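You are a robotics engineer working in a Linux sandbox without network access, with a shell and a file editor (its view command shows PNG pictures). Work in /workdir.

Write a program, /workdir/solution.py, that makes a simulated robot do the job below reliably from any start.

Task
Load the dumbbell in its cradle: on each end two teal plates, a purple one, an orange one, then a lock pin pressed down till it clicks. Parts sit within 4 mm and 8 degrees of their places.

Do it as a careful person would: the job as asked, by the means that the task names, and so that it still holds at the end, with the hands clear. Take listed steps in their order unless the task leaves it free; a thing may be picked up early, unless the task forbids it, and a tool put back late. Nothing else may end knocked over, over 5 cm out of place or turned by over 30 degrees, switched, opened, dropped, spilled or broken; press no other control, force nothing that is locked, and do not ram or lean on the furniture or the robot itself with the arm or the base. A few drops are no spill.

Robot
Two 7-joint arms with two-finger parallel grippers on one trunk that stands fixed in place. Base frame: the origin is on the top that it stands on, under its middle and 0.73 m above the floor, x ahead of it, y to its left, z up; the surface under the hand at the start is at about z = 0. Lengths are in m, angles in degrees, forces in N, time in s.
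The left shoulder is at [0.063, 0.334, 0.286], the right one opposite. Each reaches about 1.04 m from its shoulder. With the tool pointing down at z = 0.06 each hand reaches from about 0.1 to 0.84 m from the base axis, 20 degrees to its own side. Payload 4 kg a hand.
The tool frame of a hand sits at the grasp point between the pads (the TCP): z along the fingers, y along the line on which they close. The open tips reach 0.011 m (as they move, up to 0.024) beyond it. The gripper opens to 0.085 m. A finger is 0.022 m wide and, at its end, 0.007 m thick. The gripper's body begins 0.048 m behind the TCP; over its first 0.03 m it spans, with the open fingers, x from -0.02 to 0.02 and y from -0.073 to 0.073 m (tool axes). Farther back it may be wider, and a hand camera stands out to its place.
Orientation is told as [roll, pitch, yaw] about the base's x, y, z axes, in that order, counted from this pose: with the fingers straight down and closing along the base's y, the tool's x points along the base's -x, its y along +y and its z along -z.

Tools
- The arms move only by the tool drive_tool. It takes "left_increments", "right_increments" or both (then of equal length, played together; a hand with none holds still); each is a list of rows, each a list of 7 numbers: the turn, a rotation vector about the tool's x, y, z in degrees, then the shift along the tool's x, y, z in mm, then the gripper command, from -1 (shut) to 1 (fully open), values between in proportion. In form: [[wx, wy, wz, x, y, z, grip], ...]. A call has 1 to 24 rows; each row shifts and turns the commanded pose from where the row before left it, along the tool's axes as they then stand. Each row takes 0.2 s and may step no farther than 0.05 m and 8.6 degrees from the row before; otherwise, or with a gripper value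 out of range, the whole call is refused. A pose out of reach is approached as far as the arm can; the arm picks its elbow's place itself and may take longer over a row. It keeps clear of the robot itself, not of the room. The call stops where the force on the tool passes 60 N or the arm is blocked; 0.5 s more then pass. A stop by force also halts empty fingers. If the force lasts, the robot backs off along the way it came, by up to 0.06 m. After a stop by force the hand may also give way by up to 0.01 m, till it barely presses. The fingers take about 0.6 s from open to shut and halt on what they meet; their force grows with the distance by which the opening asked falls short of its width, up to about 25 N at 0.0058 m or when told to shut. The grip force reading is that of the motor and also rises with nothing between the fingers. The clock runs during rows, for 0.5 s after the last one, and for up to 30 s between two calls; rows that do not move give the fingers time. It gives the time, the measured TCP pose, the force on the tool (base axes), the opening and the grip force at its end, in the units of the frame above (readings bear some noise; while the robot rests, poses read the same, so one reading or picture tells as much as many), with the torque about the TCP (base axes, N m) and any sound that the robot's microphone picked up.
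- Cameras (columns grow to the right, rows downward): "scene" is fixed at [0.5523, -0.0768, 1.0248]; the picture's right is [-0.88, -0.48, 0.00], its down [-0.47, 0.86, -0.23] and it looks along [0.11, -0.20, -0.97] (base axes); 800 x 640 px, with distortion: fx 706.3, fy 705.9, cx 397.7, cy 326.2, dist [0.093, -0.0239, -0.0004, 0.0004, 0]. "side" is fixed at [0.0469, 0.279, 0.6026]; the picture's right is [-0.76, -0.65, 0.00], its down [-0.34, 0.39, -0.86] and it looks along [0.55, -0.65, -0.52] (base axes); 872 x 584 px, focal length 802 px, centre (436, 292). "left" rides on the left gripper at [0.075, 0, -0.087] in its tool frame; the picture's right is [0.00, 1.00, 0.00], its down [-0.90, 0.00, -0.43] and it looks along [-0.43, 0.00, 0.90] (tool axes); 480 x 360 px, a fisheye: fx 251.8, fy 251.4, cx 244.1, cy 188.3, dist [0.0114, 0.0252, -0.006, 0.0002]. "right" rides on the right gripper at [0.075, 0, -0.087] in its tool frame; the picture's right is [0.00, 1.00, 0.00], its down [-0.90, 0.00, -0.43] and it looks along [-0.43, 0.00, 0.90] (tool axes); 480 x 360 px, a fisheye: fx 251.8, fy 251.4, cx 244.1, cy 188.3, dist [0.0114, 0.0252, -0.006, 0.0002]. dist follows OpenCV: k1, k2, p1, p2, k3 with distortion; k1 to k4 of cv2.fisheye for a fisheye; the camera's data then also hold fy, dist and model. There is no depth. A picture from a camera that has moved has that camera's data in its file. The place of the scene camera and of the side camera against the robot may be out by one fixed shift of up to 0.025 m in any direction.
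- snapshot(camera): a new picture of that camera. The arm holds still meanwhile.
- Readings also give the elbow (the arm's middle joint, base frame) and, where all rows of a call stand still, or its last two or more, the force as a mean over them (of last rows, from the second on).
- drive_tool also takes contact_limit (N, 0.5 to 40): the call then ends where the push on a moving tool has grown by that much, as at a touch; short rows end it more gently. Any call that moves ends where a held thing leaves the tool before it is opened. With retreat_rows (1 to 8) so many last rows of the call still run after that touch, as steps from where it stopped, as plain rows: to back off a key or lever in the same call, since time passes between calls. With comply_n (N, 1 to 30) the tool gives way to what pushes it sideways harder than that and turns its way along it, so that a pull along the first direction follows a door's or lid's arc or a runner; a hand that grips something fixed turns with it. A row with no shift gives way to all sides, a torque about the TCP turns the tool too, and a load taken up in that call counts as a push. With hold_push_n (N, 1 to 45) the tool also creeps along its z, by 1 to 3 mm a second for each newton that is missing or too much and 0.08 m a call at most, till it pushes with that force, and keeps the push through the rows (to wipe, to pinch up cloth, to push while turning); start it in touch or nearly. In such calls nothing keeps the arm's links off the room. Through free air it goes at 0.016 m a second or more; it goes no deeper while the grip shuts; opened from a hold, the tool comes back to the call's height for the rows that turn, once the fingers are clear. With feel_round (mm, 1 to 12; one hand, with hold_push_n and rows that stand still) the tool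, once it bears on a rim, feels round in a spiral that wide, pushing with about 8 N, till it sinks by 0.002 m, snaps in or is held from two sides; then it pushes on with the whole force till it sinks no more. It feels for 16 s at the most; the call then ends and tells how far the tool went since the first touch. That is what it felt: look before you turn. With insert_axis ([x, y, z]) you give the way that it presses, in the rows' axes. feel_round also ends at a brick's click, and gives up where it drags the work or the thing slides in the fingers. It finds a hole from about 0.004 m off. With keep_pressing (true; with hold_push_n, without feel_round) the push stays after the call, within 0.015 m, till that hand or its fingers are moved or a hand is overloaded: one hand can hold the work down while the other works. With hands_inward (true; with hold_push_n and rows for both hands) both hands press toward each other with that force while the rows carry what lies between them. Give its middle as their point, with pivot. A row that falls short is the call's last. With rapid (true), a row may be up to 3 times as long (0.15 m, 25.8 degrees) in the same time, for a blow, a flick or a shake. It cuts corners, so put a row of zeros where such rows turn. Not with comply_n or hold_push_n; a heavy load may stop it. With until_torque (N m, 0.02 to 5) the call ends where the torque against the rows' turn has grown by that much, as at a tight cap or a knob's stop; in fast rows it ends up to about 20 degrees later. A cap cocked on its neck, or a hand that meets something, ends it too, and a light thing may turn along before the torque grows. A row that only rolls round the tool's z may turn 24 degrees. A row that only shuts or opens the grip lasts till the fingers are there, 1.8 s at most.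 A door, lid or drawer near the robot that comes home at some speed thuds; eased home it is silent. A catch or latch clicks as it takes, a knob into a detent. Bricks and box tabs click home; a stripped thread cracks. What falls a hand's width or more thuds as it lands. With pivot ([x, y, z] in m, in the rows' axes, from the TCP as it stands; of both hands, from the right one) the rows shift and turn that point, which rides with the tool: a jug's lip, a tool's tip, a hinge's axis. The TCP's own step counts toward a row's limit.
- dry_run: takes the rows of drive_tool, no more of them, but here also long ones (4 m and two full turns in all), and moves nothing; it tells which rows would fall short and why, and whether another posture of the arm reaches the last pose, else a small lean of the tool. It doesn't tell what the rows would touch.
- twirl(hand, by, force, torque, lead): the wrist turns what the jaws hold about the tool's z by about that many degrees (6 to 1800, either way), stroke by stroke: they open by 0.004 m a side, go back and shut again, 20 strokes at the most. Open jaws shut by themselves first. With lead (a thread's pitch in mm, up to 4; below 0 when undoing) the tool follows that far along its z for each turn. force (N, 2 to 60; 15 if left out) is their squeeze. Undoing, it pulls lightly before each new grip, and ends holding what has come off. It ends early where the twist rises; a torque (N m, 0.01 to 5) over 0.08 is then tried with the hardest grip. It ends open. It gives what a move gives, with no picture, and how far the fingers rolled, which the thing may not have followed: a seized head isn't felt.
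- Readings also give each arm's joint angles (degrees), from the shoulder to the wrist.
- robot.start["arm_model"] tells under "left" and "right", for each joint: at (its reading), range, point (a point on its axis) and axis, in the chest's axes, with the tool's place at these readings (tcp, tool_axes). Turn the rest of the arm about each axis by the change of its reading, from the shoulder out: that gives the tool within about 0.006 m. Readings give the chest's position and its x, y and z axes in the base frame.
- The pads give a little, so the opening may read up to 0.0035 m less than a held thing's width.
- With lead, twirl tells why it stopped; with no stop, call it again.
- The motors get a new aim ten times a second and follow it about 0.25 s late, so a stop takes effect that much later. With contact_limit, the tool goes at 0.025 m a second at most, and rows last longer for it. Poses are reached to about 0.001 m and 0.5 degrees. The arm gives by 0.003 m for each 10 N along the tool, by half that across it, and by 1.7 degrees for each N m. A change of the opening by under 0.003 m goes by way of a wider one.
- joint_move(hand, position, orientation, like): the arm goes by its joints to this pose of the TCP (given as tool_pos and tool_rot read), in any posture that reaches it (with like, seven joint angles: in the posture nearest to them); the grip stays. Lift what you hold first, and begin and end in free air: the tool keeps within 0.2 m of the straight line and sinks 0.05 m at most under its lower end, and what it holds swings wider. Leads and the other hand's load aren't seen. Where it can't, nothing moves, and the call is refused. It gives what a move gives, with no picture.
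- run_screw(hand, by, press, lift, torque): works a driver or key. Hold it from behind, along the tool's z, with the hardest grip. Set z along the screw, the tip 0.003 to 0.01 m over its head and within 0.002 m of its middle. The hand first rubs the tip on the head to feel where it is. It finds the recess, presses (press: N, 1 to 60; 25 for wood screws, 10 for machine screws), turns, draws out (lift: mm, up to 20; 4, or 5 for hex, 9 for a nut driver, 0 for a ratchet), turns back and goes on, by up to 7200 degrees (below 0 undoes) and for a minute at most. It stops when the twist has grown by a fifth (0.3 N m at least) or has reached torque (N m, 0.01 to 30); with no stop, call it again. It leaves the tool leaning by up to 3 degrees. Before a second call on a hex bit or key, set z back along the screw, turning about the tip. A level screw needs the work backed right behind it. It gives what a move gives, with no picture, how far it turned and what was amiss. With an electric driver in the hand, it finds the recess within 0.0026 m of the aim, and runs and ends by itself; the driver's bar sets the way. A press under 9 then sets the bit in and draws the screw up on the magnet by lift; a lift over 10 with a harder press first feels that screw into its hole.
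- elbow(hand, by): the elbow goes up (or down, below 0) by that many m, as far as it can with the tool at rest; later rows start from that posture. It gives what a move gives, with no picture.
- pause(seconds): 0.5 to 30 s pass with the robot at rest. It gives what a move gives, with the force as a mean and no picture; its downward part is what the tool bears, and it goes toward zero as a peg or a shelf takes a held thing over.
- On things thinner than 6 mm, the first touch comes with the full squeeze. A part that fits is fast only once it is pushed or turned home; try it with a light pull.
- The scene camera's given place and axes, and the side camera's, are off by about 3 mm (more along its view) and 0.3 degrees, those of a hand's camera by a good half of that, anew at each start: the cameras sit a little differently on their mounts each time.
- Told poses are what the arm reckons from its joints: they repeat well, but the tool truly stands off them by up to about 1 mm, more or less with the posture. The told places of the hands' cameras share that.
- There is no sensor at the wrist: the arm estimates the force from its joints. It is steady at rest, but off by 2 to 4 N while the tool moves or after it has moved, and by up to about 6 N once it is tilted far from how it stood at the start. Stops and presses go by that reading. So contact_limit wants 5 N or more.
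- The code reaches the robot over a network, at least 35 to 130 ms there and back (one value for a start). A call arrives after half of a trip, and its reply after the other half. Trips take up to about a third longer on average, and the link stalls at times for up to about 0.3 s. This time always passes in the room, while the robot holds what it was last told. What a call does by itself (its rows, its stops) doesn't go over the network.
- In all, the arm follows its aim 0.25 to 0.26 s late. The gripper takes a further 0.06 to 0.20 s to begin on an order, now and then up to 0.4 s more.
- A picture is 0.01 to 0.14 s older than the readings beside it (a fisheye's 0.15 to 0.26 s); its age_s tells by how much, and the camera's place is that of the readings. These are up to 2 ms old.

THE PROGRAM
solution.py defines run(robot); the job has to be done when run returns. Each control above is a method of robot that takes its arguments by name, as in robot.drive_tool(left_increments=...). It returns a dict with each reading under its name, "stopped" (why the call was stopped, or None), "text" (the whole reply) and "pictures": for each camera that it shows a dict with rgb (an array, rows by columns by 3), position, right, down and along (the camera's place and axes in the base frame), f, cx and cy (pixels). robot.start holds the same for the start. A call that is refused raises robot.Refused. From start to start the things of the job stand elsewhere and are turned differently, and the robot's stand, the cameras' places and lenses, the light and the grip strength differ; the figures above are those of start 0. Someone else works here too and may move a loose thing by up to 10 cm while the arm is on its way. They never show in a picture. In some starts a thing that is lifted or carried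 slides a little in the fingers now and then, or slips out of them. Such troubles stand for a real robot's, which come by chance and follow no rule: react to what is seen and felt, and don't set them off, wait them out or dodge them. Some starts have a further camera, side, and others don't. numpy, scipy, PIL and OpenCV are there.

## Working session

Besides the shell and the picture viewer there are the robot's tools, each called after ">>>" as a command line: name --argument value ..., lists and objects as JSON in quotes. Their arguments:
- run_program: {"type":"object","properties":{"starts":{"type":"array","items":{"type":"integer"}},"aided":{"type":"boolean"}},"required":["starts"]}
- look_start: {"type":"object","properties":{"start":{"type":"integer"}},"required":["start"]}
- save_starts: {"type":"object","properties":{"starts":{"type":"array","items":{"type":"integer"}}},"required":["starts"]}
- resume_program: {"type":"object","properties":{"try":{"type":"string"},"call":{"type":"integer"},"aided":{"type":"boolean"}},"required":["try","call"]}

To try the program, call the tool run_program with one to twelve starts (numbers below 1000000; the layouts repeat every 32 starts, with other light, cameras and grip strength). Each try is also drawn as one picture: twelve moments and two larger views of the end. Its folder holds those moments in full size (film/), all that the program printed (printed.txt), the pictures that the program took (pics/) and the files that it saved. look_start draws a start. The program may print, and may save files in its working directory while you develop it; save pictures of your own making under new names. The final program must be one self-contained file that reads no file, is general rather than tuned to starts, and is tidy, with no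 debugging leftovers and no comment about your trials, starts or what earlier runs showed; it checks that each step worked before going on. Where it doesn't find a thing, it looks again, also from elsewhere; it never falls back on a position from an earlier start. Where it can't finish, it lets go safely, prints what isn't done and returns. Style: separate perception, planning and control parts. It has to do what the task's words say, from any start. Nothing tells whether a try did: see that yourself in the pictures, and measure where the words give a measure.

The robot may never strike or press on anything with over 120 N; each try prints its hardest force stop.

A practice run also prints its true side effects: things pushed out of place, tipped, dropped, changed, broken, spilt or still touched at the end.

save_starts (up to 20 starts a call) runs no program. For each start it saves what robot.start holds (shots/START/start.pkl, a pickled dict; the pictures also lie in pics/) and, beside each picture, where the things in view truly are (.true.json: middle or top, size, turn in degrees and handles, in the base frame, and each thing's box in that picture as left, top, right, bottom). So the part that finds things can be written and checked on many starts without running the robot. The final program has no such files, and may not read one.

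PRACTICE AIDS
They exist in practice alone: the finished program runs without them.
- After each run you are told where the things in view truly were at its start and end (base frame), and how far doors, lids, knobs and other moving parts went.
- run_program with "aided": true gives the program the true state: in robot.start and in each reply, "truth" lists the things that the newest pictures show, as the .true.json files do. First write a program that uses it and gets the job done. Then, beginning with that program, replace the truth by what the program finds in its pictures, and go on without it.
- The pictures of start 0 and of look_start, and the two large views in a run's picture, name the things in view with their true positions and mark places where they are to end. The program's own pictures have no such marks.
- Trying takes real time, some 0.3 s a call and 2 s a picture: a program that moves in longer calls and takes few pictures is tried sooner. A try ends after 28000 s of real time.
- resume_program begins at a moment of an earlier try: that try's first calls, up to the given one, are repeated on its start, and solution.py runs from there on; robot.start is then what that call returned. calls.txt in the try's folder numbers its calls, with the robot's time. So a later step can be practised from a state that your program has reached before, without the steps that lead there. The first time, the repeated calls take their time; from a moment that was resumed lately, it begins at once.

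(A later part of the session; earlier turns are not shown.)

```bash
cd /workdir && cat src/56_agenda.py src/60_arm.py src/80_job.py
```

```text
# ======================================================================================
# Planning, part 4: what to do next
# ======================================================================================

MARGINS = (2.5 * MM, 1.2 * MM, 0.0)


class Agenda:
    """Chooses the next step from the state of the scene."""

    def __init__(self, reach, scene):
        self.reach, self.scene = reach, scene
        self.rack_homes = []
        self.steps_taken = self.setbacks = self.setbacks_in_a_row = 0
        self._last_place = np.zeros(3)
        self._random = np.random.default_rng(0)

    def planner(self, margin=MARGINS[0]):
        things = itertools.chain(self.scene.things, *map(self.scene.backdrops, self.scene.of("cradle")))
        return Planner(self.reach, things, margin, lambda: min(self.setbacks, 3) * self._random.random())

    def next_step(self):
        """The first step that can be done, with as wide a margin as possible; None if there is none."""
        self.steps_taken += 1
        step = next(filter(None, self._steps([self.planner(margin) for margin in MARGINS])), None)
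        if step:
            self._last_place = step.thing.position.copy()
        return step

    def _steps(self, planners):
        """The job's own steps. A loose part is moved for no other gain if it balks, or if they lead nowhere."""
        dumbbell = Dumbbell(self.scene)
        loose = [part for part in self.scene.of(*PLATE_RADIUS, "pin")
                 if part not in dumbbell.parts() and not self.scene.rack_of(part)]
        if self.setbacks_in_a_row % 3 == 2:
            balking = [part for part in loose if np.linalg.norm(part.position - self._last_place) < 25 * MM]
            for part, planner in itertools.product(balking, planners):
                yield from self._freeing(planner, part)
        for planner in planners:
            yield from self._options(planner)
        wanted = [part for part in loose if part.kind == dumbbell.next_kind()]
        hemmed_in = [part for part in loose if part not in wanted and not self._lies_free(planners[0], part)]
        for part, planner in itertools.product(wanted + hemmed_in, planners):
            yield from self._freeing(planner, part)

    def way_back(self, thing, grasp, origin):
        """Where to put a held thing that cannot go on, standing or lying as it did at its origin."""
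        before = thing.at(origin)
        spots = self._free_spots(thing, origin[2, 3] - before.skin[:, 2].min())
        berths = self._free_blocks(thing) if thing.kind == "pin" and is_upright(before) else []
        berths += [] if self.scene.rack_of(before) else [bench_berth([origin])]
        berths += [bench_berth([pose(spot, origin[:3, :3])]) for spot in spots]
        plans = (self.planner(margin).transfer(thing, berth, grasp) for berth in berths for margin in MARGINS)
        return next(filter(None, plans), None)

    def note_haul(self, rack):
        """Remembers where a rack stood before it was first hauled."""
        if all(rack is not self._rack_from(home) for home in self.rack_homes):
            self.rack_homes.append(rack.frame)

    def undone(self):
        """What is still to do, in words."""
        if not (self.scene.of("cradle") and self.scene.of("bar")):
            return ["the bar or its cradle was not found, so nothing could be checked"]
        dumbbell = Dumbbell(self.scene)
        left = [] if dumbbell.seated else ["the bar is not seated in the cradle"]
        for end, name in ENDS.items():
            if lacking := LOADING_ORDER[len(dumbbell.plates(end)):]:
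                left.append(f"the {name} end lacks plates ({', '.join(lacking)})")
            if not dumbbell.in_order(end) or not dumbbell.is_tight(end):
                left.append(f"the plates on the {name} end are not in their places")
            if not dumbbell.is_locked(end):
                left.append(f"the {name} end is not locked")
        return left + ["a rack is not back in its place" for _ in self._strayed_racks()]

    def _options(self, planner):
        dumbbell = Dumbbell(self.scene)
        if not all(map(dumbbell.in_order, ENDS)):
            return
        for end in ENDS:
            if not dumbbell.is_tight(end):
                yield planner.shove(dumbbell, end) if dumbbell.seated else planner.pull_off(dumbbell, end)
                return
        loose_pins = [pin for pin in self.scene.of("pin") if pin not in map(dumbbell.pin, ENDS)]
        fewest = min(len(dumbbell.plates(end)) for end in ENDS)
        if fewest < len(LOADING_ORDER):
            for pin in loose_pins:
                if (np.abs(apply(inverse(dumbbell.cradle.frame), pin.position)[:2]) < (0.165, 0.075)).all():
                    yield from self._parking(planner, pin)
            if dumbbell.seated:
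                yield from self._clearing_for(self._loading, planner, loose_pins)
            else:
                yield from self._clearing_for(self._seating, planner, loose_pins)
            return
        for end, pin in itertools.product(ENDS, loose_pins):
            if not dumbbell.pin(end) and is_upright(pin):
                yield planner.transfer(pin, hole_berth(dumbbell.bar, end))
        for pin in loose_pins:
            yield from self._parking(planner, pin)
        for end in ENDS:
            if dumbbell.pin(end) and not dumbbell.is_locked(end):
                yield planner.press(dumbbell, end)
        for rack, home in self._strayed_racks():
            riders, shift = self.scene.riders(rack), home[:3, 3] - rack.position
            if planner.slides([rack, *riders], shift):
                yield planner.haul(rack, riders, shift)

    def _clearing_for(self, options, planner, pins):
        """The options; failing those, the parking of a pin that stands in their way."""
        yield from options(planner)
        for gone in (*([pin] for pin in pins), pins):
            if any(options(planner.supposing(gone))):
                for pin in gone:
                    yield from self._parking(planner, pin)

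    def _seating(self, planner):
        """The bar into the cradle: a quarter turn at a time if it is rolled, by way of a freer place if hemmed in."""
        dumbbell = Dumbbell(self.scene)
        bar, berths = dumbbell.bar, [cradle_berth(dumbbell.cradle)]
        if dumbbell.roll > (100 if dumbbell.in_cradle else 30):
            berths.append(cradle_berth(dumbbell.cradle, (-90, 90)))
        for berth in berths:
            yield planner.transfer(bar, berth)
        level = turn(np.cross(Z, bar.axis), 90 - angle_between(bar.axis, Z)) @ bar.frame[:3, :3]
        for spot, yaw in itertools.product(self._free_spots(bar, COLLAR_RADIUS), range(0, 360, 45)):
            moved = bar.at(pose(spot, turn(Z, yaw - bearing(bar.axis)) @ level))
            aside = planner.transfer(bar, bench_berth([moved.frame]))
            if aside and any(planner.supposing([bar], [moved]).transfer(moved, berth) for berth in berths):
                yield aside

    def _loading(self, planner):
        """The next plate onto the lighter end; if it cannot go there at once, it is first put handier."""
        dumbbell = Dumbbell(self.scene)
        end = min(ENDS, key=lambda end: len(dumbbell.plates(end)))
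        index = len(dumbbell.plates(end))
        berth = sleeve_berth(dumbbell.bar, end, index)
        entry = berth.frame(berth.seats[0], berth.lead)[:3, 3]
        plates = sorted((plate for plate in self.scene.of(LOADING_ORDER[index]) if plate not in dumbbell.parts()),
                        key=lambda plate: np.linalg.norm(plate.position - entry))
        for plate in plates:
            yield planner.transfer(plate, berth)
            if not self.scene.rack_of(plate) and planner.is_grippable(plate):
                yield from self._standing_up(planner, plate, berth)
        for plate in plates:
            if self.scene.rack_of(plate):
                yield from self._fetching(planner, self.scene.rack_of(plate), plate, berth)

    def _standing_up(self, planner, plate, berth):
        """A plate that fell badly is stood on its rim at a free spot, from where it can go to the berth."""
        for spot in self._free_spots(plate, PLATE_RADIUS[plate.kind]):
            stood = [plate.at(pose(spot, turn(Z, yaw))) for yaw in range(0, 180, 30)]
            ways = [side * trial.axis for trial in stood for side in (1, -1)
                    if planner.supposing([plate], [trial]).transfer(trial, berth)]
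            if ways:
                yield planner.transfer(plate, bench_berth(spun(spot, ways, 15)))

    def _fetching(self, planner, rack, plate, berth):
        """Hauls of a rack, shortest first, after which the plate is well within reach."""
        riders = self.scene.riders(rack)
        nearer = rack.axis * np.sign(rack.axis @ (self.reach.shoulder - rack.position))
        for spare, distance, skew in itertools.product((12 * MM, 3 * MM), np.arange(20, 131, 10) * MM, (0, -20, 20)):
            way = turn(Z, skew) @ nearer
            moved = {thing: thing.at(shifted(thing.frame, (distance - spare) * way)) for thing in (rack, *riders)}
            if (planner.slides([rack, *riders], distance * way)
                    and planner.supposing(moved, moved.values()).transfer(moved[plate], berth)):
                yield planner.haul(rack, riders, distance * way)

    def _parking(self, planner, pin):
        """The pin into the block of a rack; if it lies badly for that, to a free spot first."""
        if self.scene.rack_of(pin) or not planner.is_grippable(pin):
            return
        berths = self._free_blocks(pin)
        for berth in berths:
            yield planner.transfer(pin, berth)
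        if not is_upright(pin):
            ways = sorted(map(heading, range(0, 360, 45)), key=lambda way: angle_between(way, pin.axis))
            for spot, way in itertools.product(self._free_spots(pin, PIN_RADIUS), ways):
                laid = pin.at(pose(spot, axes_along(way)))
                if any(planner.supposing([pin], [laid]).transfer(laid, berth) for berth in berths):
                    yield planner.transfer(pin, bench_berth(spun(spot, [way], 15)))

    def _freeing(self, planner, part):
        """Moves that give a loose part more room: it is carried clear, or else dragged or pushed out."""
        if part.kind == "pin":
            yield from self._parking(planner, part)
        level = [heading(degrees) for degrees in range(0, 360, 30)]
        postures = ([(PIN_RADIUS, level)] if part.kind == "pin" else
                    [(PLATE_RADIUS[part.kind], level), (PLATE_THICKNESS[part.kind] / 2, [Z, -Z])])
        for height, directions in postures:
            for spot in self._free_spots(part, height):
                yield planner.transfer(part, bench_berth(spun(spot, directions, 15)))
        outward = self._free_spots(part, 0)[0] - part.position
        ways = sorted(map(heading, range(0, 360, 20)), key=lambda way: planner.chance() - way @ unit(outward))
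        for way, distance in itertools.product(ways, (60 * MM, 40 * MM, 25 * MM)):
            moved = part.at(shifted(part.frame, distance * way))
            if planner.slides([part], distance * way) and planner.supposing([part], [moved]).is_grippable(moved):
                yield planner.haul(part, [], distance * way) or planner.poke(part, distance * way)

    def _lies_free(self, planner, part):
        room = min(other.clearance(part.skin, 30 * MM) for other in self.scene.without(part))
        return room > 20 * MM and planner.is_grippable(part)

    def _free_blocks(self, pin):
        """The berths for the pin in the racks that carry no other pin, the nearest first."""
        racks = [rack for rack in self.scene.of("rack")
                 if all(thing.kind != "pin" or thing is pin for thing in self.scene.riders(rack))]
        racks.sort(key=lambda rack: np.linalg.norm(rack.position - self.reach.shoulder))
        return [block_berth(rack) for rack in racks]

    def _free_spots(self, thing, height):
        """A few places over the bench, beside the cradle, that have much room round them."""
        spots = apply(self.scene.one("cradle").frame,
                      lattice((*range(-260, -179, 20), 180, 200), range(0, 121, 20), [height / MM]))
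        room = [min(other.clearance(spot[None], 70 * MM) for other in self.scene.without(thing)) for spot in spots]
        chosen = []
        for spot in spots[np.argsort(0.02 * np.linalg.norm(spots - thing.position, axis=1) - room)]:
            if all(np.linalg.norm(spot - other) > 55 * MM for other in (thing.position, *chosen)):
                chosen.append(spot)
        return chosen[:3]

    def _rack_from(self, home):
        return min(self.scene.of("rack"), key=lambda rack: np.linalg.norm(rack.position - home[:3, 3]))

    def _strayed_racks(self):
        """The racks that were hauled away, each with the frame that it came from."""
        for home in self.rack_homes:
            rack = self._rack_from(home)
            if np.linalg.norm(rack.position - home[:3, 3]) > 12 * MM:
                yield rack, pose(home[:3, 3], rack.frame[:3, :3])
# ======================================================================================
# Control, part 1: one arm
# ======================================================================================

class Trouble(Exception):
    """A step did not go as planned."""


def between(start, end, share):
    return start @ twist_pose(share * pose_twist(inverse(start) @ end))


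class Arm:
    """Moves one hand in the base frame. `aim` is the pose last commanded."""

    MAX_ROWS = 24

    def __init__(self, robot, hand):
        self.robot, self.hand = robot, hand
        self.reply = robot.start
        self.reach = Reach(robot.start, hand)
        self.camera = Camera()
        self.aim = self.tool
        self.opening = self.gap
        self._fell_short = False

    def _read(self, name):
        return np.array(self.reply[f"{self.hand}_{name}"], float)

    @property
    def tool(self):
        axes = Rotation.from_euler("xyz", self._read("tool_rot"), degrees=True).as_matrix()
        return pose(self._read("tool_pos"), axes @ DOWN)

    @property
    def gap(self):
        return float(self._read("finger_gap"))

    @property
    def cramped(self):
        """Whether a move has fallen short in the present posture, or the shoulder has swung over."""
        return self._fell_short or abs(self._read("joint angles")[0]) > 110

    @property
    def heard_click(self):
        return any(sound in str(self.reply.get("heard")) for sound in ("snap", "click"))

    def _row(self, start, end):
        twist = pose_twist(inverse(start) @ end)
        command = np.clip(2 * self.opening / FULL_OPENING - 1, -1, 1)
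        return [float(value) for value in (*np.degrees(twist[3:]), *(twist[:3] / MM), command)]

    def _aim_after_stop(self, poses):
        """A stop leaves the aim on the rows' line, as far along as the tool got."""
        tool = self.tool
        passed = [between(start, end, share) for start, end in zip(poses, poses[1:])
                  for share in np.linspace(0, 1, 26)]
        nearest = min(passed, key=lambda frame: np.linalg.norm(frame[:3, 3] - tool[:3, 3]))
        off, askew = separation(nearest, tool)
        return nearest if off < 3 * MM and askew < 2 else tool

    def _drive(self, poses, **options):
        """Drives through the poses, one row each. Returns why it stopped early, or None."""
        for first in range(0, len(poses), self.MAX_ROWS):
            batch = [self.aim, *poses[first:first + self.MAX_ROWS]]
            rows = [self._row(start, end) for start, end in zip(batch, batch[1:])]
            self.reply = self.robot.drive_tool(**{f"{self.hand}_increments": rows}, **options)
            if self.reply["stopped"]:
                self.aim = self._aim_after_stop(batch)
                return self.reply["stopped"]
            self.aim = batch[-1]
        return None

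    def move(self, *waypoints, step=30 * MM, rest=0):
        """Moves through free air, then stands still for some rows."""
        poses = self.reach.path([self.aim, *waypoints], step)
        if not rest and all(np.allclose(frame, self.aim, atol=1e-4) for frame in poses):
            return
        stopped = self._drive(poses + poses[-1:] * rest)
        if stopped:
            raise Trouble(f"the {self.hand} arm was stopped: {stopped}")
        off, askew = separation(self.tool, self.aim)
        if off > 8 * MM or askew > 4:
            self.aim, self._fell_short = self.tool, True
            raise Trouble(f"the {self.hand} arm fell short by {off / MM:.0f} mm and {askew:.0f} degrees")

    def feel(self, *waypoints, force, step=5 * MM):
        """Moves slowly till it meets that force. Returns how far short of the last waypoint it ended."""
        way = [self.aim, *waypoints]
        self._drive(self.reach.path(way, step, swing=3), contact_limit=force)
        return (way[-1] - self.tool)[:3, 3] @ unit((way[-1] - way[-2])[:3, 3])

    def set_opening(self, opening):
        self.opening = min(opening, FULL_OPENING)
        self._drive([self.aim])

    def unwind(self, tool, posture):
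        """Goes to the pose by the joints, into the posture nearest to the given angles."""
        angles = Rotation.from_matrix(tool[:3, :3] @ DOWN).as_euler("xyz", degrees=True)
        self.reply = self.robot.joint_move(hand=self.hand, position=tool[:3, 3].tolist(),
                                           orientation=angles.tolist(), like=list(posture))
        self.aim, self._fell_short = self.tool, False

    def raise_elbow(self):
        """Brings the elbow back up if it has swung aside."""
        span = self.reach.span(self.tool)
        if angle_between(np.cross(span, self._read("elbow") - self.reach.shoulder), np.cross(span, Z)) > 25:
            self.reply = self.robot.elbow(hand=self.hand, by=0.2)

    def trim(self):
        """At rest, takes up half of the lag between aim and tool; the rest is friction, which varies."""
        self.aim = between(self.aim, self.tool, 0.5)

    def look(self):
        """A picture from the hand's camera; the arm has to be at rest."""
        self.trim()
        picture = self.robot.snapshot(camera=self.hand)["pictures"][self.hand]
        return View(picture, self.camera, [Thing("gripper", gripper_shape(round(self.gap / MM)), self.tool)])
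# ======================================================================================
# The job
# ======================================================================================

IDLE_POSE = pose((0.35, 0.35, 0.38), downward(45))
SAFE_HEIGHT = 0.33
# Poses of the working hand that leave the scene camera a free view of the bench.
PARKING_POSES = [pose((0.27, -0.36, SAFE_HEIGHT), downward(90)), pose((0.30, -0.12, SAFE_HEIGHT), downward(90))]
PARKING_POSTURE = (6, -14, 10, 114, 2, 80, -86)
WORK_AREA = ((0.33, -0.7), (0.8, 0.0))
# What the hand's camera looks at, from the cradle: x, y, the tool's yaw, the slant and the distance.
WIDE_SIGHTS = [(-0.15, 0.12, 90, 22, 0.33), (0.15, 0.12, 90, 22, 0.33), (0.0, 0.10, 180, 12, 0.30),
               (0.19, 0.18, 270, 15, 0.31), (0.0, 0.16, 270, 20, 0.33), (-0.19, 0.18, 270, 15, 0.31)]
CLOSE_SIGHTS = [(-0.09, -0.04, 90, 15, 0.27), (0.09, -0.04, 90, 15, 0.27), (0.1, 0.0, 190, 35, 0.27),
                (0.08, 0.0, 260, 45, 0.27), (-0.08, 0.0, 280, 45, 0.27), (-0.1, 0.0, 310, 45, 0.27)]
SURVEY_AREA = ((-0.42, -0.2), (0.36, 0.42))
SURVEY_SHIFTS = [(0, 0, 0), (0.04, -0.05, 25), (-0.05, 0.05, -25)]
MOST_STEPS, MOST_SETBACKS = 80, 16


class Job:
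    """Looks, plans and works till the dumbbell is loaded or nothing more can be done."""

    def __init__(self, robot):
        self.robot, self.scene = robot, Scene()
        self.idle_arm, self.arm = Arm(robot, "left"), Arm(robot, "right")
        self.agenda = Agenda(self.arm.reach, self.scene)
        self.worker = Worker(self.arm, self.scene, self.agenda)
        self.shifts = itertools.cycle(SURVEY_SHIFTS)

    def _make_room(self):
        self.idle_arm.move(IDLE_POSE, step=45 * MM)

    def _take_posture(self):
        """Lifts the hand and parks it with the elbow up and the wrist in the middle of its range."""
        lifted = shifted(self.arm.aim, max(SAFE_HEIGHT - self.arm.aim[2, 3], 0) * Z)
        with contextlib.suppress(Trouble):
            self.arm.move(self.arm.reach.within(lifted))
        if self.arm.tool[2, 3] < SAFE_HEIGHT - 60 * MM:
            raise Trouble("the hand could not be lifted clear")
        self.arm.unwind(PARKING_POSES[0], PARKING_POSTURE)

    def _sight_cradle(self):
        """The cradle as the scene camera shows it, which is only roughly in its place."""
        for parking in PARKING_POSES:
            self.arm.move(parking, step=45 * MM)
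            view = View(self.robot.snapshot(camera="scene")["pictures"]["scene"], Camera())
            for frame, rating in Search([view], *WORK_AREA).candidates("cradle", *POSTURES["cradle"], 3)[:1]:
                if rating >= KIT["cradle"][1]:
                    cradle = make("cradle", frame if frame[0, 0] > 0 else turned(frame, Z, 180))
                    self.scene.leaflet_foot = leaflet_foot(view, cradle)
                    return cradle
        raise Trouble("the cradle is not in sight")

    def _survey(self):
        """Finds all the things of the job, looking again from elsewhere while one is missing."""
        known_bars = self.scene.of("bar")
        for sights in (WIDE_SIGHTS, CLOSE_SIGHTS, WIDE_SIGHTS, WIDE_SIGHTS):
            cradle = self.scene.one("cradle") if self.scene.of("cradle") else self._sight_cradle()
            planner = Planner(self.arm.reach, [cradle, *self.scene.things, *self.scene.backdrops(cradle)], MARGINS[0])
            dx, dy, twist = next(self.shifts)
            views = self.worker.look_from([(cradle.position + (x + dx, y + dy, 0), yaw + twist, slant, distance)
                                           for x, y, yaw, slant, distance in sights], planner)
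            self.scene.update(views, *(cradle.position[:2] + corner for corner in SURVEY_AREA))
            if not self.scene.missing():
                break
        if not (self.scene.of("cradle") and self.scene.of("bar")):
            raise Trouble("not found: " + ", ".join(self.scene.missing()))
        if self.scene.of("bar") != known_bars:
            if not self.scene.examine_bar(views) or Dumbbell(self.scene).roll > 15:
                self.worker.examine_bar(45)
        Dumbbell(self.scene).square_up()

    def _work(self):
        """Does steps till there is none left that a fresh survey bears out."""
        self._survey()
        surveys = 1
        while self.agenda.steps_taken < MOST_STEPS:
            if self.arm.cramped:
                self._take_posture()
            step = self.agenda.next_step()
            if step:
                self.worker.perform(step)
                surveys = self.agenda.setbacks_in_a_row = 0
                if step.thing not in self.scene.things:
                    self._survey()
            elif surveys < (len(SURVEY_SHIFTS) if self.agenda.undone() else 1):
                self._survey()
                surveys += 1
            else:
                return

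    def _succeeds(self, action):
        try:
            action()
            return True
        except (Trouble, self.robot.Refused) as trouble:
            print(f"Setback: {trouble}.")
            self.agenda.setbacks += 1
            self.agenda.setbacks_in_a_row += 1
            return False

    def run(self):
        """Returns what is not done, in words."""
        self._succeeds(self._make_room)
        self._succeeds(self._take_posture)
        while self.agenda.setbacks < MOST_SETBACKS and not self._succeeds(self._work):
            if not self._succeeds(self.worker.put_back):
                self._succeeds(self.worker.put_down)
            if self.arm.cramped and not self.worker.taken:
                self._succeeds(self._take_posture)
        self._succeeds(lambda: self.worker.travel(PARKING_POSES[0], FULL_OPENING))
        return self.agenda.undone()


def run(robot):
    undone = Job(robot).run()
    print("Not done: " + "; ".join(undone) + "." if undone else "The dumbbell is loaded and locked.")
```

```bash
cd /workdir && cat dev/t_slides.py; cat dev/trace.py; cat dev/build.py; ls runs | tail -50
```

```text
import re,glob,os,sys,numpy as np,collections
# per transfer: slides seen in the held checks, and drops
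for d in sorted(sum((glob.glob('/workdir/runs/%s*'%r) for r in sys.argv[1:]),[])):
    if not os.path.exists(d+'/log.txt'): continue
    L=open(d+'/log.txt').read().split('\n');out=[]
    kind=None;held=False;n=0
    for l in L:
        if l.startswith('STEP'):
            kind=l.split()[2] if 'Transfer' in l else None;held=False;n=0;head=l;
            if kind: out.append([kind[:2] if kind in('pin','purple') else kind[0]])
        if not kind: continue
        m=re.search(r'drive (\d+) (\{.*?\})? t ([\d.]+) (\[.*?\]) (\[.*?\]) F .*? gap ([\d.]+) ([\d.]+)',l)
        if m:
            if 'held thing left' in l: out[-1].append('DROP%d@%s'%(n,re.search(r'row (\d+)',l).group(1)));kind=None;continue
            held=float(m.group(7))>10
        m=re.search(r'confirm (\w+) (\w+) .* moved (\[.*?\]) ([\d.]+)deg',l)
        if m and held and m.group(1)==kind:
            v=eval(m.group(3));n+=1
            if np.linalg.norm(v)>3.5: out[-1].append('%d:%.0f/z%.0f'%(n,np.linalg.norm(v),v[2]))
    if any(len(o)>1 for o in out): print(os.path.basename(d),' '.join(o[0] if len(o)==1 else o[0]+'('+' '.join(o[1:])+')' for o in out[:22]))
def _wrap(cls,name,before=None,after=None):
    f=getattr(cls,name)
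    def g(self,*a,**k):
        c=before(self,*a,**k) if before else None
        r=f(self,*a,**k)
        if after: after(self,r,c,*a,**k)
        return r
    setattr(cls,name,g)
def _mm(v): return np.round(np.asarray(v)*1e3,1).tolist()
_KINDS={'large weight plate':'teal','medium weight plate':'purple','small weight plate':'orange','dumbbell bar':'bar','lock pin':'pin','bar rest':'rest','plate rack':'rack'}
def _err(t):
    T=_SHOTS[-1].get('truth') if _SHOTS else None
    c=[x for x in T or [] if _KINDS.get(x['name'])==t.kind]
    if not c: return ''
    m=t.position+{'pin':.013*t.axis,'rest':.0185*Z,'rack':.019*Z}.get(t.kind,0)
    x=min(c,key=lambda x:np.linalg.norm(m-x['centre']))
    return 'err %s tilt %s'%(_mm(m-x['centre']),x['tilt'])
def _ydesc(r,t): return 'y%.0f l%.0f'%(r._lean_and_yaw(t)[1],lean_of(t))
def _b_perform(self,step):
    t=step[0];d=''
    if isinstance(step,Transfer):
        p=step.placement;d='-> %s %s|%s short %.0f cost %.1f'%(p.berth.host.kind,_ydesc(self.reach,t.frame@step.grasp.stance),_ydesc(self.reach,p.berth.frame(p.seat)@step.grasp.hold),p.short*1e3,step.grasp.cost)
    _log('STEP',type(step).__name__,t.kind,_mm(t.position),d,'cpu %.0f'%_tm.process_time())
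    _NOTES.append(('step',len(_SHOTS),[(x.kind,x.frame.copy()) for x in self.scene.things],self.arm.camera.correction.copy(),list(self.agenda.rack_homes)))
_wrap(Worker,'perform',_b_perform)
def _b_confirm(self,t,views,*a,**k):
    _NOTES.append(('confirm',len(_SHOTS),[(x.kind,x.frame.copy()) for x in self.things],views[0].camera.correction.copy(),self.things.index(t)));return t.frame.copy()
def _a_confirm(self,r,c,t,views,*a,**k):
    sh,L=agreement(t,views,self.without(t))
    _log('    confirm',t.kind,r,'a%.2f/%.0f'%(sh,L),'moved',_mm(t.position-c[:3,3]),'%.1fdeg'%separation(c,t.frame)[1],_err(t))
_wrap(Scene,'confirm',_b_confirm,_a_confirm)
def _a_update(self,r,c,views,*a):
    _log('SURVEY missing',self.missing(),' | '.join('%s %s %s'%(t.kind,np.round(t.position*1e3).astype(int).tolist(),('ax%s'%t.axis.round(2).tolist()) if t.kind in('pin','bar') else '') for t in self.things),'cpu %.0f'%_tm.process_time())
    _NOTES.append(('survey',len(_SHOTS),[(x.kind,x.frame.copy()) for x in self.things],views[0].camera.correction.copy(),len(views)))
_wrap(Scene,'update',None,_a_update)
_wrap(Scene,'examine_bar',None,lambda self,r,c,*a:_log('    examine_bar',r,'roll %.0f'%Dumbbell(self).roll,'offset',_mm(Dumbbell(self).offset),_err(self.one('bar'))))
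_wrap(Arm,'feel',None,lambda self,r,c,*a,**k:_log('    feel short %.1f'%(r*1e3)))
_drive0=Arm._drive
def _drive_capped(self,*a,**k):
    if self.reply['time_s']>1900: raise RuntimeError('dev time cap')
    return _drive0(self,*a,**k)
Arm._drive=_drive_capped
import glob,sys
parts=[open(f).read().strip('\n') for f in sorted(glob.glob('/workdir/src/*.py'))]
s='\n\n\n'.join(parts)+'\n'
for f in sys.argv[1:]:
    if f!='--dev': s+='\n'+open(f).read()
if '--dev' in sys.argv: s+=open('/workdir/dev/hooks.py').read()
open('/workdir/solution.py','w').write(s)
compile(s,'solution.py','exec');print(len(s.split('\n')),'lines')
022_start159
022_start160
023_start224
023_start225
023_start226
023_start227
023_start228
023_start229
023_start230
023_start231
023_start232
023_start233
023_start234
023_start235
024_start224
024_start227
024_start231
024_start236
024_start237
024_start238
024_start239
024_start240
024_start241
024_start242
024_start243
024_start244
025_start241
025_start245
025_start246
025_start247
025_start248
025_start249
025_start250
025_start251
025_start252
025_start253
025_start254
025_start255
026_start256
026_start257
026_start258
026_start259
026_start260
026_start261
026_start262
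026_start263
026_start264
026_start265
026_start266
026_start267
```

```bash
cd /workdir && python3 dev/build.py && cp solution.py v/solution_fallback.py && python3 dev/t_slides.py 013 014 017 021 022 024 025 026 2>&1 | cut -c1-220
```

```text
2604 lines
013_start4 b t(1:22/z-22) t t t pu pu o o(1:9/z-9) pi pi
013_start5 pi b t t t t pu(DROP0@1) pu pu(DROP1@1)
013_start7 b t t t t pu pu o o(1:7/z-6) pi pi
014_start17 pi pi b t t t(1:18/z-18 DROP1@8) t t pu pu
014_start19 pi pi b t t t t(1:5/z-4) pu pu o o pi pi
014_start22 b t(2:16/z-16) t t t pu pu o o pi pi
017_start17 pi pi(DROP1@8) b t t t t t(2:6/z-6) pu pu o o pi pi pi pi pi pi
017_start18 b(1:6/z-6 2:6/z-6) b(DROP1@1) b b t t t t pu(2:4/z-4) pu o o o(DROP2@7)
017_start25 pi b t(1:20/z-20 2:20/z-20) t t pi t pu pu o o pi pi pi pi
017_start26 b t t t t pu pu o o(1:14/z-14) pi pi
017_start28 b t t t(2:4/z-4) t pu pu o(2:4/z-4) o pi pi
017_start29 pi b t t t t pu pu(2:4/z-4) o(DROP1@3) o o pi pi(DROP1@15)
017_start8 pi b(DROP1@2) b t t t t(1:4/z-4 2:4/z-2) pu pu(DROP0@6) pu(DROP2@2)
021_start10 t(2:6/z-6) t
021_start17 pi pi b t t t t pu pu o o pi pi pi(1:29/z-29) pi pi pi pi
021_start18 b(2:6/z-6) b(2:4/z-4) t t t(1:27/z-27 2:7/z-7 3:10/z-10 DROP3@11) t t(DROP0@1) t t(DROP0@6) t t(1:9/z-9 DROP1@2) t
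021_start29 pi b t(2:6/z-6) t t t pu pu(DROP0@6) pu o o pi pi
021_start5 pi b(DROP1@12) b t t t t pu pu o(DROP0@6) o o pi pi
021_start8 pi b t(1:26/z-26 2:25/z-25 DROP2@10) t t t t pu pu(2:9/z-8) pu o(2:6/z-6) o pi pi
022_start131 b b t(2:8/z-8) t t t(2:4/z-4) pu pu o o pi pi
022_start136 pi b t t t t(DROP1@12) t pu pu o o pi pi
022_start138 pi b t(1:22/z-22 2:22/z-22) t t t pu pu o(1:5/z-5 2:5/z-4) o pi pi pi pi pi
022_start139 pi b t(1:19/z-19 DROP1@15) t(DROP0@4) t t t t t pu(2:6/z-6) pu o o pi pi
022_start145 pi pi b t t t t pu pu o o pi pi(1:14/z-14) pi
022_start146 b(2:6/z-6) b t t t t pu pu o o pi pi
022_start150 b t t t(DROP1@18) t(1:23/z-23 2:22/z-22) t pu pu o(DROP1@17) o(DROP1@1) o o o pi pi
022_start160 pi pi b t t t t t pu pu o o pi pi pi(2:6/z-6) pi
024_start224 pi pi b t t t t t pu pu o o pi pi pi(2:5/z-5 3:5/z-5) pi
024_start238 b b t t t(DROP1@16) t t pu pu o o o o pi pi
024_start240 b t t(DROP1@14) t t t pu pu o o o pi pi pi
024_start241 b b b b(2:4/z-3) b t t t(2:4/z3) t(3:4/z-3) pi(DROP1@13) pu(1:4/z3 2:4/z3) o t t t(2:7/z-7 3:8/z-8) b
024_start242 b(2:8/z-8) b t t t t pu pu o o pi pi
024_start243 pi pi(1:5/z-5) b t t t t pu pu o o pi pi
024_start244 pi b b t t t t(1:5/z-5 2:5/z-5) pu pu o o o pi pi
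025_start241 pi pi b t t t t pu pu o o pi(1:17/z-17) pi pi
025_start247 b t t t t(2:5/z-5) pu pu o o(DROP1@10) pi
025_start251 pi b t t(DROP1@3) t t t(DROP0@6) t pu pu o o pi pi
025_start255 pi b t t t t pu pu o o pi pi(1:10/z-10) pi
026_start256 pi pi b t t t t pu pu o o(1:4/z4) pi(1:6/z-6) pi pi pi pi
026_start259 b b t t t(1:5/z-5 2:7/z-6) t pu pu o(DROP1@10) o o o pi pi
026_start260 b t t t(2:5/z-5) t(3:18/z-17) pu pu o o pi pi
026_start262 b t t t t pu pu o o pi pi(1:6/z-6) pi
026_start264 pi b t t t t(DROP1@14) t(DROP0@4) t(DROP0@1) t(DROP0@4) t(DROP0@4) t(DROP0@3) t t t(DROP0@3) t t(DROP0@4) t(DROP0@4) t(DROP0@4) t(DROP0@3) t(DROP0@4) t(DROP0@4)
026_start265 b t t t t pu pu o(DROP1@10) o pi
```

```bash
cd /workdir && cat src/45_scene.py | sed -n 1,357p
```

```text
# ======================================================================================
# Perception, part 3: what is where on the bench
# ======================================================================================

# The things of the job in the order in which they are looked for: how many there are, and
# the least rating and the least agreement with the outline at which one counts as found.
# The cradle is found before the camera is calibrated, so its outline need not agree.
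KIT = {"cradle": (1, 0.55, 0.0), "rack": (2, 0.75, 0.3), "teal": (4, 0.4, 0.5), "purple": (2, 0.35, 0.5),
       "orange": (2, 0.3, 0.45), "bar": (1, 0.6, 0.33), "rest": (1, 0.4, 0.58), "pin": (2, 0.45, 0.5)}
LEAST_OUTLINE = 12
# How near to the cradle's middle the leaflet may stand, and from where on the hand keeps out in any case.
NEAREST_FOOT, FARTHEST_FOOT = pose(-42 * MM * Y), pose(-125 * MM * Y)


def darkness(views, others, centres, normals, step):
    """Summed over the views: how much darker each centre is than the surface a step to either side."""
    total = np.zeros(len(centres))
    for view in views:
        facing = np.clip(((unit(view.eye - centres) * normals).sum(1) - 0.3) / 0.4, 0, 1)
        seen = view.sees(centres, [*others, *view.blockers])
        left, middle, right = (View.sample(view.map("light"), view.project(centres + side * step))
                               for side in (-1, 0, 1))
        total += seen * facing * (np.clip(np.minimum(left, right) - middle, -0.05, 0.6) - 0.04)
    return total


def hole_roll(bar, views, others):
    """The least turn about its axis that brings the bar's pin holes to where the views show them.

    None if they show no holes.
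    """
    rolls = np.arange(-180, 180, 3.0)
    ups = np.array([turn(bar.axis, roll) @ bar.frame[:3, 2] for roll in rolls])
    dark = sum(darkness(views, others, bar.position + end * PIN_HOLE * bar.axis + SLEEVE_RADIUS * ups,
                        ups, 6 * MM * bar.axis) for end in ENDS)
    dark = ndimage.gaussian_filter1d(dark + np.roll(dark, len(rolls) // 2), 2, mode="wrap")
    return wrapped(rolls[dark.argmax()], 180) if dark.max() > 0.4 else None


def unevenness(bar, views, others):
    """How uneven the sides and the bottoms of the bar's blocks look.

    They are plain if the bar's frame is the right way up; if not, they show a chamfer or the lettering.
    """
    total = 0.0
    for view, end in itertools.product(views, ENDS):
        xs, side, bottom = end * np.linspace(36, 46, 8), np.linspace(-4, 12, 9), np.linspace(-4, 4, 7)
        for normal, face in ((Y, lattice(xs, [14], side)), (-Y, lattice(xs, [-14], side)),
                             (-Z, lattice(xs, bottom, [-14]))):
            points = apply(bar.frame, face)
            facing = unit(view.eye - points.mean(0)) @ bar.frame[:3, :3] @ normal
            seen = view.sees(points, [*others, *view.blockers])
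            if facing > 0.6 and seen.mean() > 0.7:
                light = View.sample(view.map("light"), view.project(points[seen]))
                total += np.minimum(np.abs(light - np.median(light)), 0.2).mean() - 0.04
    return total


def read_direction(rack, views):
    """Turns the rack's frame round if the hole in its block shows at the other end."""
    ends = apply(rack.frame, RACK_HOLE * [[1, 1, 1], [-1, 1, 1]])
    dark = darkness(views, [], ends, np.array([Z, Z]), 7 * MM * rack.frame[:3, 1])
    if dark[1] > dark[0] + 0.8:
        rack.frame = turned(rack.frame, Z, 180)


def shaft_contrast(pin, views, others):
    """Summed over the views: how well they show a grey strip that runs from the pin's head and ends at its tip."""
    points, total = apply(pin.frame, lattice((*range(11, 32, 2), 39, 42, 45), [0], [0])), 0.0
    for view in views:
        towards = unit(view.eye - pin.position)
        strips = points[:, None] + np.outer((-5, 5, -1.5, 0, 1.5), MM * unit(np.cross(pin.axis, towards)))
        colours = View.sample(view.rgb, view.project(strips))
        light = np.log(colours.sum(-1) + 0.05)
        ridge = np.maximum(light[:, 2:].max(1) - light[:, :2].max(1), light[:, :2].min(1) - light[:, 2:].min(1))
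        middle = colours[:, 2:].mean(1)
        strip = np.clip(ridge / 0.25, 0, 1) * (np.ptp(middle, axis=1) < 0.2 * middle.mean(1))
        strip *= view.sees(points + SHAFT_RADIUS * towards, [pin, *others, *view.blockers])
        total += max(strip[:-3].mean() - strip[-3:].mean() / 2, 0)
    return total


def reversed_pin(pin):
    return pin.at(pin.frame @ pose([0, 0, 0], turn(Z, 180)))


def points_backward(pin, views, others):
    """Whether the shaft shows on the other side of the head, whose outline is the same both ways."""
    return shaft_contrast(reversed_pin(pin), views, others) > shaft_contrast(pin, views, others) + 0.5


def leaflet_foot(view, cradle):
    """A line, in the cradle's frame, a little before the edge on which the bright leaflet stands."""
    lines = np.array([pose(y * MM * Y, turn(Z, yaw)) for y in range(-240, -62) for yaw in np.arange(-24, 24, 0.5)])
    placed = cradle.frame @ lines
    points = lattice(range(-200, 101, 6), (-3, 3), [0]) @ placed[:, :3, :3].transpose(0, 2, 1) + placed[:, None, :3, 3]
    light = View.sample(view.map("light"), view.project(points))
    steps = np.clip(light[:, 0::2] - light[:, 1::2], -0.05, 0.1).mean(1)
    best = (steps + 0.1 * lines[:, 1, 3]).argmax()
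    return lines[best] @ pose(12 * MM * Y) if steps[best] > 0.06 else NEAREST_FOOT


def pocket(rack, slot, colour):
    """The frame of a plate that stands in this slot of the rack."""
    return rack.frame @ pose([slot * MM, 0, RACK_FLOOR + PLATE_RADIUS[colour]])


def is_upright(pin):
    return angle_between(pin.axis, -Z) < 30


def lies_flat(thing):
    """Whether it is a plate with one face on the bench."""
    return (thing.kind in PLATE_RADIUS and abs(thing.axis[2]) > 0.995
            and thing.position[2] < PLATE_THICKNESS[thing.kind] / 2 + 2.5 * MM)


def mated(first, second):
    """Whether one of the two passes through the other, or lies in its notches."""
    pair = {"plate" if thing.kind in PLATE_RADIUS else thing.kind: thing for thing in (first, second)}
    if pair.keys() == {"rack", "pin"}:
        return (angle_between(pair["pin"].axis, -Z) < 20
                and np.hypot(*(apply(pair["rack"].frame, RACK_HOLE) - pair["pin"].position)[:2]) < 7 * MM)
    return "bar" in pair and len(pair) == 2 and "rack" not in pair


def usual_leeway(thing, shift, angle):
    """The freedom of a thing whose height is known already."""
    if thing.kind in FURNITURE:
        return leeway([shift, shift, 0], [0, 0, angle])
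    if lies_flat(thing):
        return leeway([shift, shift, 0], 0)
    if thing.kind == "bar":
        return leeway([shift, shift, 0.3], [0, 0.3, angle], axes_along(thing.axis))
    return leeway([shift, shift, 0.3], [1, 1, angle])


def displace(things, frame):
    """Moves the things as one, so that the first comes into the frame."""
    motion = frame @ np.linalg.inv(things[0].frame)
    for thing in things:
        thing.frame = motion @ thing.frame


class Scene:
    """The things found so far."""

    def __init__(self):
        self.things = []
        self.clicked = []               # the pins that were pressed home
        self.calibrated = False
        self.leaflet_foot = NEAREST_FOOT
        self.top_odds = {}              # for a bar: how much speaks for its frame being the right way up

    def of(self, *kinds):
        return [thing for thing in self.things if thing.kind in kinds]

    def one(self, kind):
        return self.of(kind)[0]

    def without(self, *things):
        return [thing for thing in self.things if thing not in things]

    def forget(self, *things):
        self.things = self.without(*things)

    def missing(self):
        return [kind for kind, (count, _, _) in KIT.items() if len(self.of(kind)) < count]

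    def backdrops(self, cradle):
        """The rooms behind the cradle that the hand keeps out of, cut back behind any part that has rolled there."""
        points = np.vstack([cradle.position, *(part.skin for part in self.of("pin", *PLATE_RADIUS))])
        for frame in (cradle.frame @ self.leaflet_foot, cradle.frame @ FARTHEST_FOOT):
            local = apply(inverse(frame), points)
            cut = -local[local @ (Y + BACKDROP_SLOPE * Z) < 0, 1].min(initial=0)
            yield Thing("backdrop", backdrop_shape(round(cut / MM)), frame)

    def _expectation(self, thing):
        """The leeway of a thing that was left alone, and a guess of its frame. A pocket sets a plate's heading."""
        rack = thing.kind in PLATE_RADIUS and self.rack_of(thing)
        if not rack:
            return usual_leeway(thing, 3, 4), [thing.frame]
        askew = wrapped(bearing(thing.axis) - bearing(rack.axis), 180)
        return usual_leeway(thing, 3, 0.5), [turned(thing.frame, Z, -askew)]

    def confirm(self, thing, views, allowed=None, guesses=None, load=(), lenience=0.0):
        """Refits the thing, from its own frame or the best of some guesses; its load moves along.

        True if the views show it about there, False if they don't, None if it is out of their sight.
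        """
        if allowed is None:
            allowed, guesses = self._expectation(thing)
        others, found, least = self.without(thing), [], KIT[thing.kind][2] - lenience
        for frame in guesses or [thing.frame]:
            trial = thing.at(frame)
            fit([trial], views, [allowed], others)
            share, length = agreement(trial, views, others)
            if length >= LEAST_OUTLINE and share >= least:
                found.append(((share - 0.25) * length, trial.frame))
        if not found:
            share, length = agreement(thing, views, others)
            return None if length < LEAST_OUTLINE else bool(share >= least)
        displace([thing, *load], max(found, key=lambda entry: entry[0])[1])
        return not (thing.kind == "pin" and points_backward(thing, views, others))

    def confirm_held(self, thing, tool, views):
        """Refits a thing that is in the fingers, where it may have slid down or swung."""
        axes = axes_from(tool[:3, 1], Z)
        # A pin is too small to show its distance, and its head is dull in the shade of the fingers.
        sideways, lenience = (0.5, 0.25) if thing.kind == "pin" else (1.5, 0.15)
        guesses = [shifted(thing.frame, -slide * MM * axes[:, 1]) for slide in (0, 8, 16, 24)]
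        return self.confirm(thing, views, leeway([sideways, 6, 0.5], [0.5, 0.5, 5], axes), guesses, lenience=lenience)

    def examine_bar(self, views):
        """Refits the bar in all its freedoms. Returns whether it is clear by now where its top is."""
        bar = self.one("bar")
        others = self.without(bar)
        self.confirm(bar, views, leeway(4, [0, 3, 3], bar.frame[:3, :3]))
        roll = hole_roll(bar, views, others)
        if roll is None:
            return False
        bar.frame = turned(bar.frame, bar.axis, roll)
        both = [bar.at(turned(bar.frame, bar.axis, half)) for half in (0, 180)]
        for trial in both:
            fit([trial], views, [leeway(0.3, [10, 0, 0], trial.frame[:3, :3])], others, (4, 3, 2))
        odds = self.top_odds.get(bar, 0) + unevenness(both[1], views, others) - unevenness(both[0], views, others)
        odds += Dumbbell(self).top_odds_by_height()
        bar.frame, self.top_odds[bar] = both[int(odds < 0)].frame, abs(odds)
        return abs(odds) > 0.25

    def _overlaps(self, thing, depth=3.5 * MM):
        """Whether the thing would stand in the bench or in another thing."""
        points = thing.skin
        for other in self.without(thing):
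            distances = other.distances(points, MM)
            deep = (distances < -depth).any()
            wide = thing.kind != "pin" and (distances < -MM).sum() > len(points) / 12
            if (deep or wide) and not mated(thing, other):
                return True
            if other.kind == thing.kind and np.linalg.norm(other.position - thing.position) < 8 * MM:
                return True
        return points[:, 2].min() < -depth

    def _floats(self, thing):
        """Whether nothing would bear the thing. That is known only once all that could bear it is found."""
        if set(self.missing()) - {thing.kind, "pin"}:
            return False
        return all(other.clearance(thing.skin, 6 * MM) > 5 * MM for other in (BENCH, *self.things))

    def _likely_places(self, kind):
        """Frames in which a thing of this kind would be at home."""
        racks, ends = self.of("rack"), list(itertools.product(self.of("bar"), ENDS))
        if kind == "pin":
            mouths = [apply(rack.frame, RACK_HOLE) for rack in racks]
            mouths += [apply(bar.frame, pin_mouth(end)) + rise * Z for bar, end in ends for rise in PIN_RISES]
            return [pose(mouth + PIN_HEAD / 2 * Z, axes_along(-Z)) for mouth in mouths]
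        if kind in PLATE_RADIUS:
            return ([pocket(rack, slot, kind) for rack in racks for slot in RACK_SLOTS]
                    + [bar.frame @ pose([end * along, 0, -PLATE_SAG]) for bar, end in ends
                       for along in np.arange(plate_place(0), BAR_END, 6 * MM)])
        if kind == "bar":
            return [shifted(cradle.frame, SEAT_HEIGHT * Z) for cradle in self.of("cradle")]
        return []

    def _fitted(self, kind, frame, views, at_home):
        """The thing fitted from this frame on, and how well it agrees with the views."""
        thing = make(kind, frame)
        if at_home or kind in FURNITURE:
            allowed = usual_leeway(thing, 4, 4)
        else:
            allowed = leeway(5, [0, 4, 4], frame[:3, :3]) if kind == "bar" else leeway(5, 12)
        fit([thing], views, [allowed], self.things)
        if kind == "pin" and points_backward(thing, views, self.things):
            thing = reversed_pin(thing)
            fit([thing], views, [allowed], self.things)
        if lies_flat(thing):
            thing.frame = pose(np.r_[thing.position[:2], PLATE_THICKNESS[kind] / 2], axes_along(Z))
            fit([thing], views, [usual_leeway(thing, 3, 0)], self.things)
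        if kind == "rack":
            read_direction(thing, views)
        if kind == "cradle" and thing.axis[0] < 0:
            thing.frame = turned(thing.frame, Z, 180)
        share, length = agreement(thing, views, self.things)
        possible = length >= LEAST_OUTLINE and not self._overlaps(thing) and not self._floats(thing)
        return thing, share * possible, (share - 0.5) * length if possible else -np.inf

    def _pin_variants(self, frame, search):
        """The same head with its shaft pointing in the likeliest directions."""
        frames = np.array([pose(frame[:3, 3], axes) for axes in attitudes((0, 30, -90, 90), 360, 15)])
        chosen = []
        for variant in frames[np.argsort(-search.rate("pin", frames))]:
            if (len(chosen) < 6 and all(angle_between(variant[:3, 0], other[:3, 0]) > 35 for other in chosen)
                    and not self._overlaps(make("pin", variant), 7 * MM)):
                chosen.append(variant)
        return chosen or [frame]

    def _find(self, kind, views, search):
        count, least_rating, least_share = KIT[kind]
        for postures in (None, *POSTURES[kind]):
            wanted, at_home = count - len(self.of(kind)), postures is None
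            if not wanted:
                return
            if at_home:
                offers = [(frame, search.rate(kind, frame[None])[0]) for frame in self._likely_places(kind)]
            else:
                offers = [(frame, rating) for frame, rating in search.candidates(kind, postures, 12)
                          if kind == "pin" or not self._overlaps(make(kind, frame), 7 * MM)][:wanted + 3]
            found = []
            for frame, rating in offers:
                if rating >= least_rating:
                    frames = self._pin_variants(frame, search) if kind == "pin" and not at_home else [frame]
                    thing, share, _ = max((self._fitted(kind, variant, views, at_home) for variant in frames),
                                          key=lambda result: result[2])
                    found.append((share + rating / 2, share, thing))
            for _, share, thing in sorted(found, key=lambda entry: -entry[0]):
                if len(self.of(kind)) < count and share >= least_share and not self._overlaps(thing):
                    self.things.append(thing)
                    search.add(thing)

    def calibrate(self, views):
        """Corrects the camera's place by the things whose heights are known; for good once they are many."""
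        known = self.of("cradle", "rack") + [plate for plate in self.of(*PLATE_RADIUS) if self.rack_of(plate)]
        fit(known, views, [usual_leeway(thing, 3, 2) for thing in known], self.things, camera_leeway=leeway(2, 0.2))
        self.calibrated = len(known) > 8

    def rack_of(self, thing):
        """The rack in whose pocket or block the thing stands, if any."""
        for rack in self.of("rack") if thing.kind in ("pin", *PLATE_RADIUS) else ():
            homes = ([apply(rack.frame, RACK_HOLE) + PIN_HEAD / 2 * Z] if thing.kind == "pin" else
                     [pocket(rack, slot, thing.kind)[:3, 3] for slot in RACK_SLOTS])
            if np.linalg.norm(homes - thing.position, axis=1).min() < 8 * MM:
                return rack
        return None

    def riders(self, rack):
        """The plates and pins that the rack carries."""
        return [thing for thing in self.of("pin", *PLATE_RADIUS)
                if (np.abs(apply(inverse(rack.frame), thing.position)) < rack.shape.high)[:2].all()]

    def update(self, views, low, high):
        """Drops the things that the views contradict, and looks for the missing ones in an area."""
        calibrating = not self.calibrated
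        gone, fixed = [], self.of("cradle")
        if self.of("bar") and (dumbbell := Dumbbell(self)).seated:
            fixed += [dumbbell.bar, *dumbbell.parts()]
            gone += dumbbell.refit(views, dumbbell.outer_parts())
        gone += [thing for thing in self.without(*fixed) if self.confirm(thing, views) is False]
        self.forget(*gone)
        if not self.missing():
            return
        search = Search(views, low, high)
        for thing in self.things:
            search.add(thing)
        for kind in KIT:
            self._find(kind, views, search)
            if calibrating and self.of("cradle") and kind in ("cradle", "teal", "orange"):
                self.calibrate(views)
```

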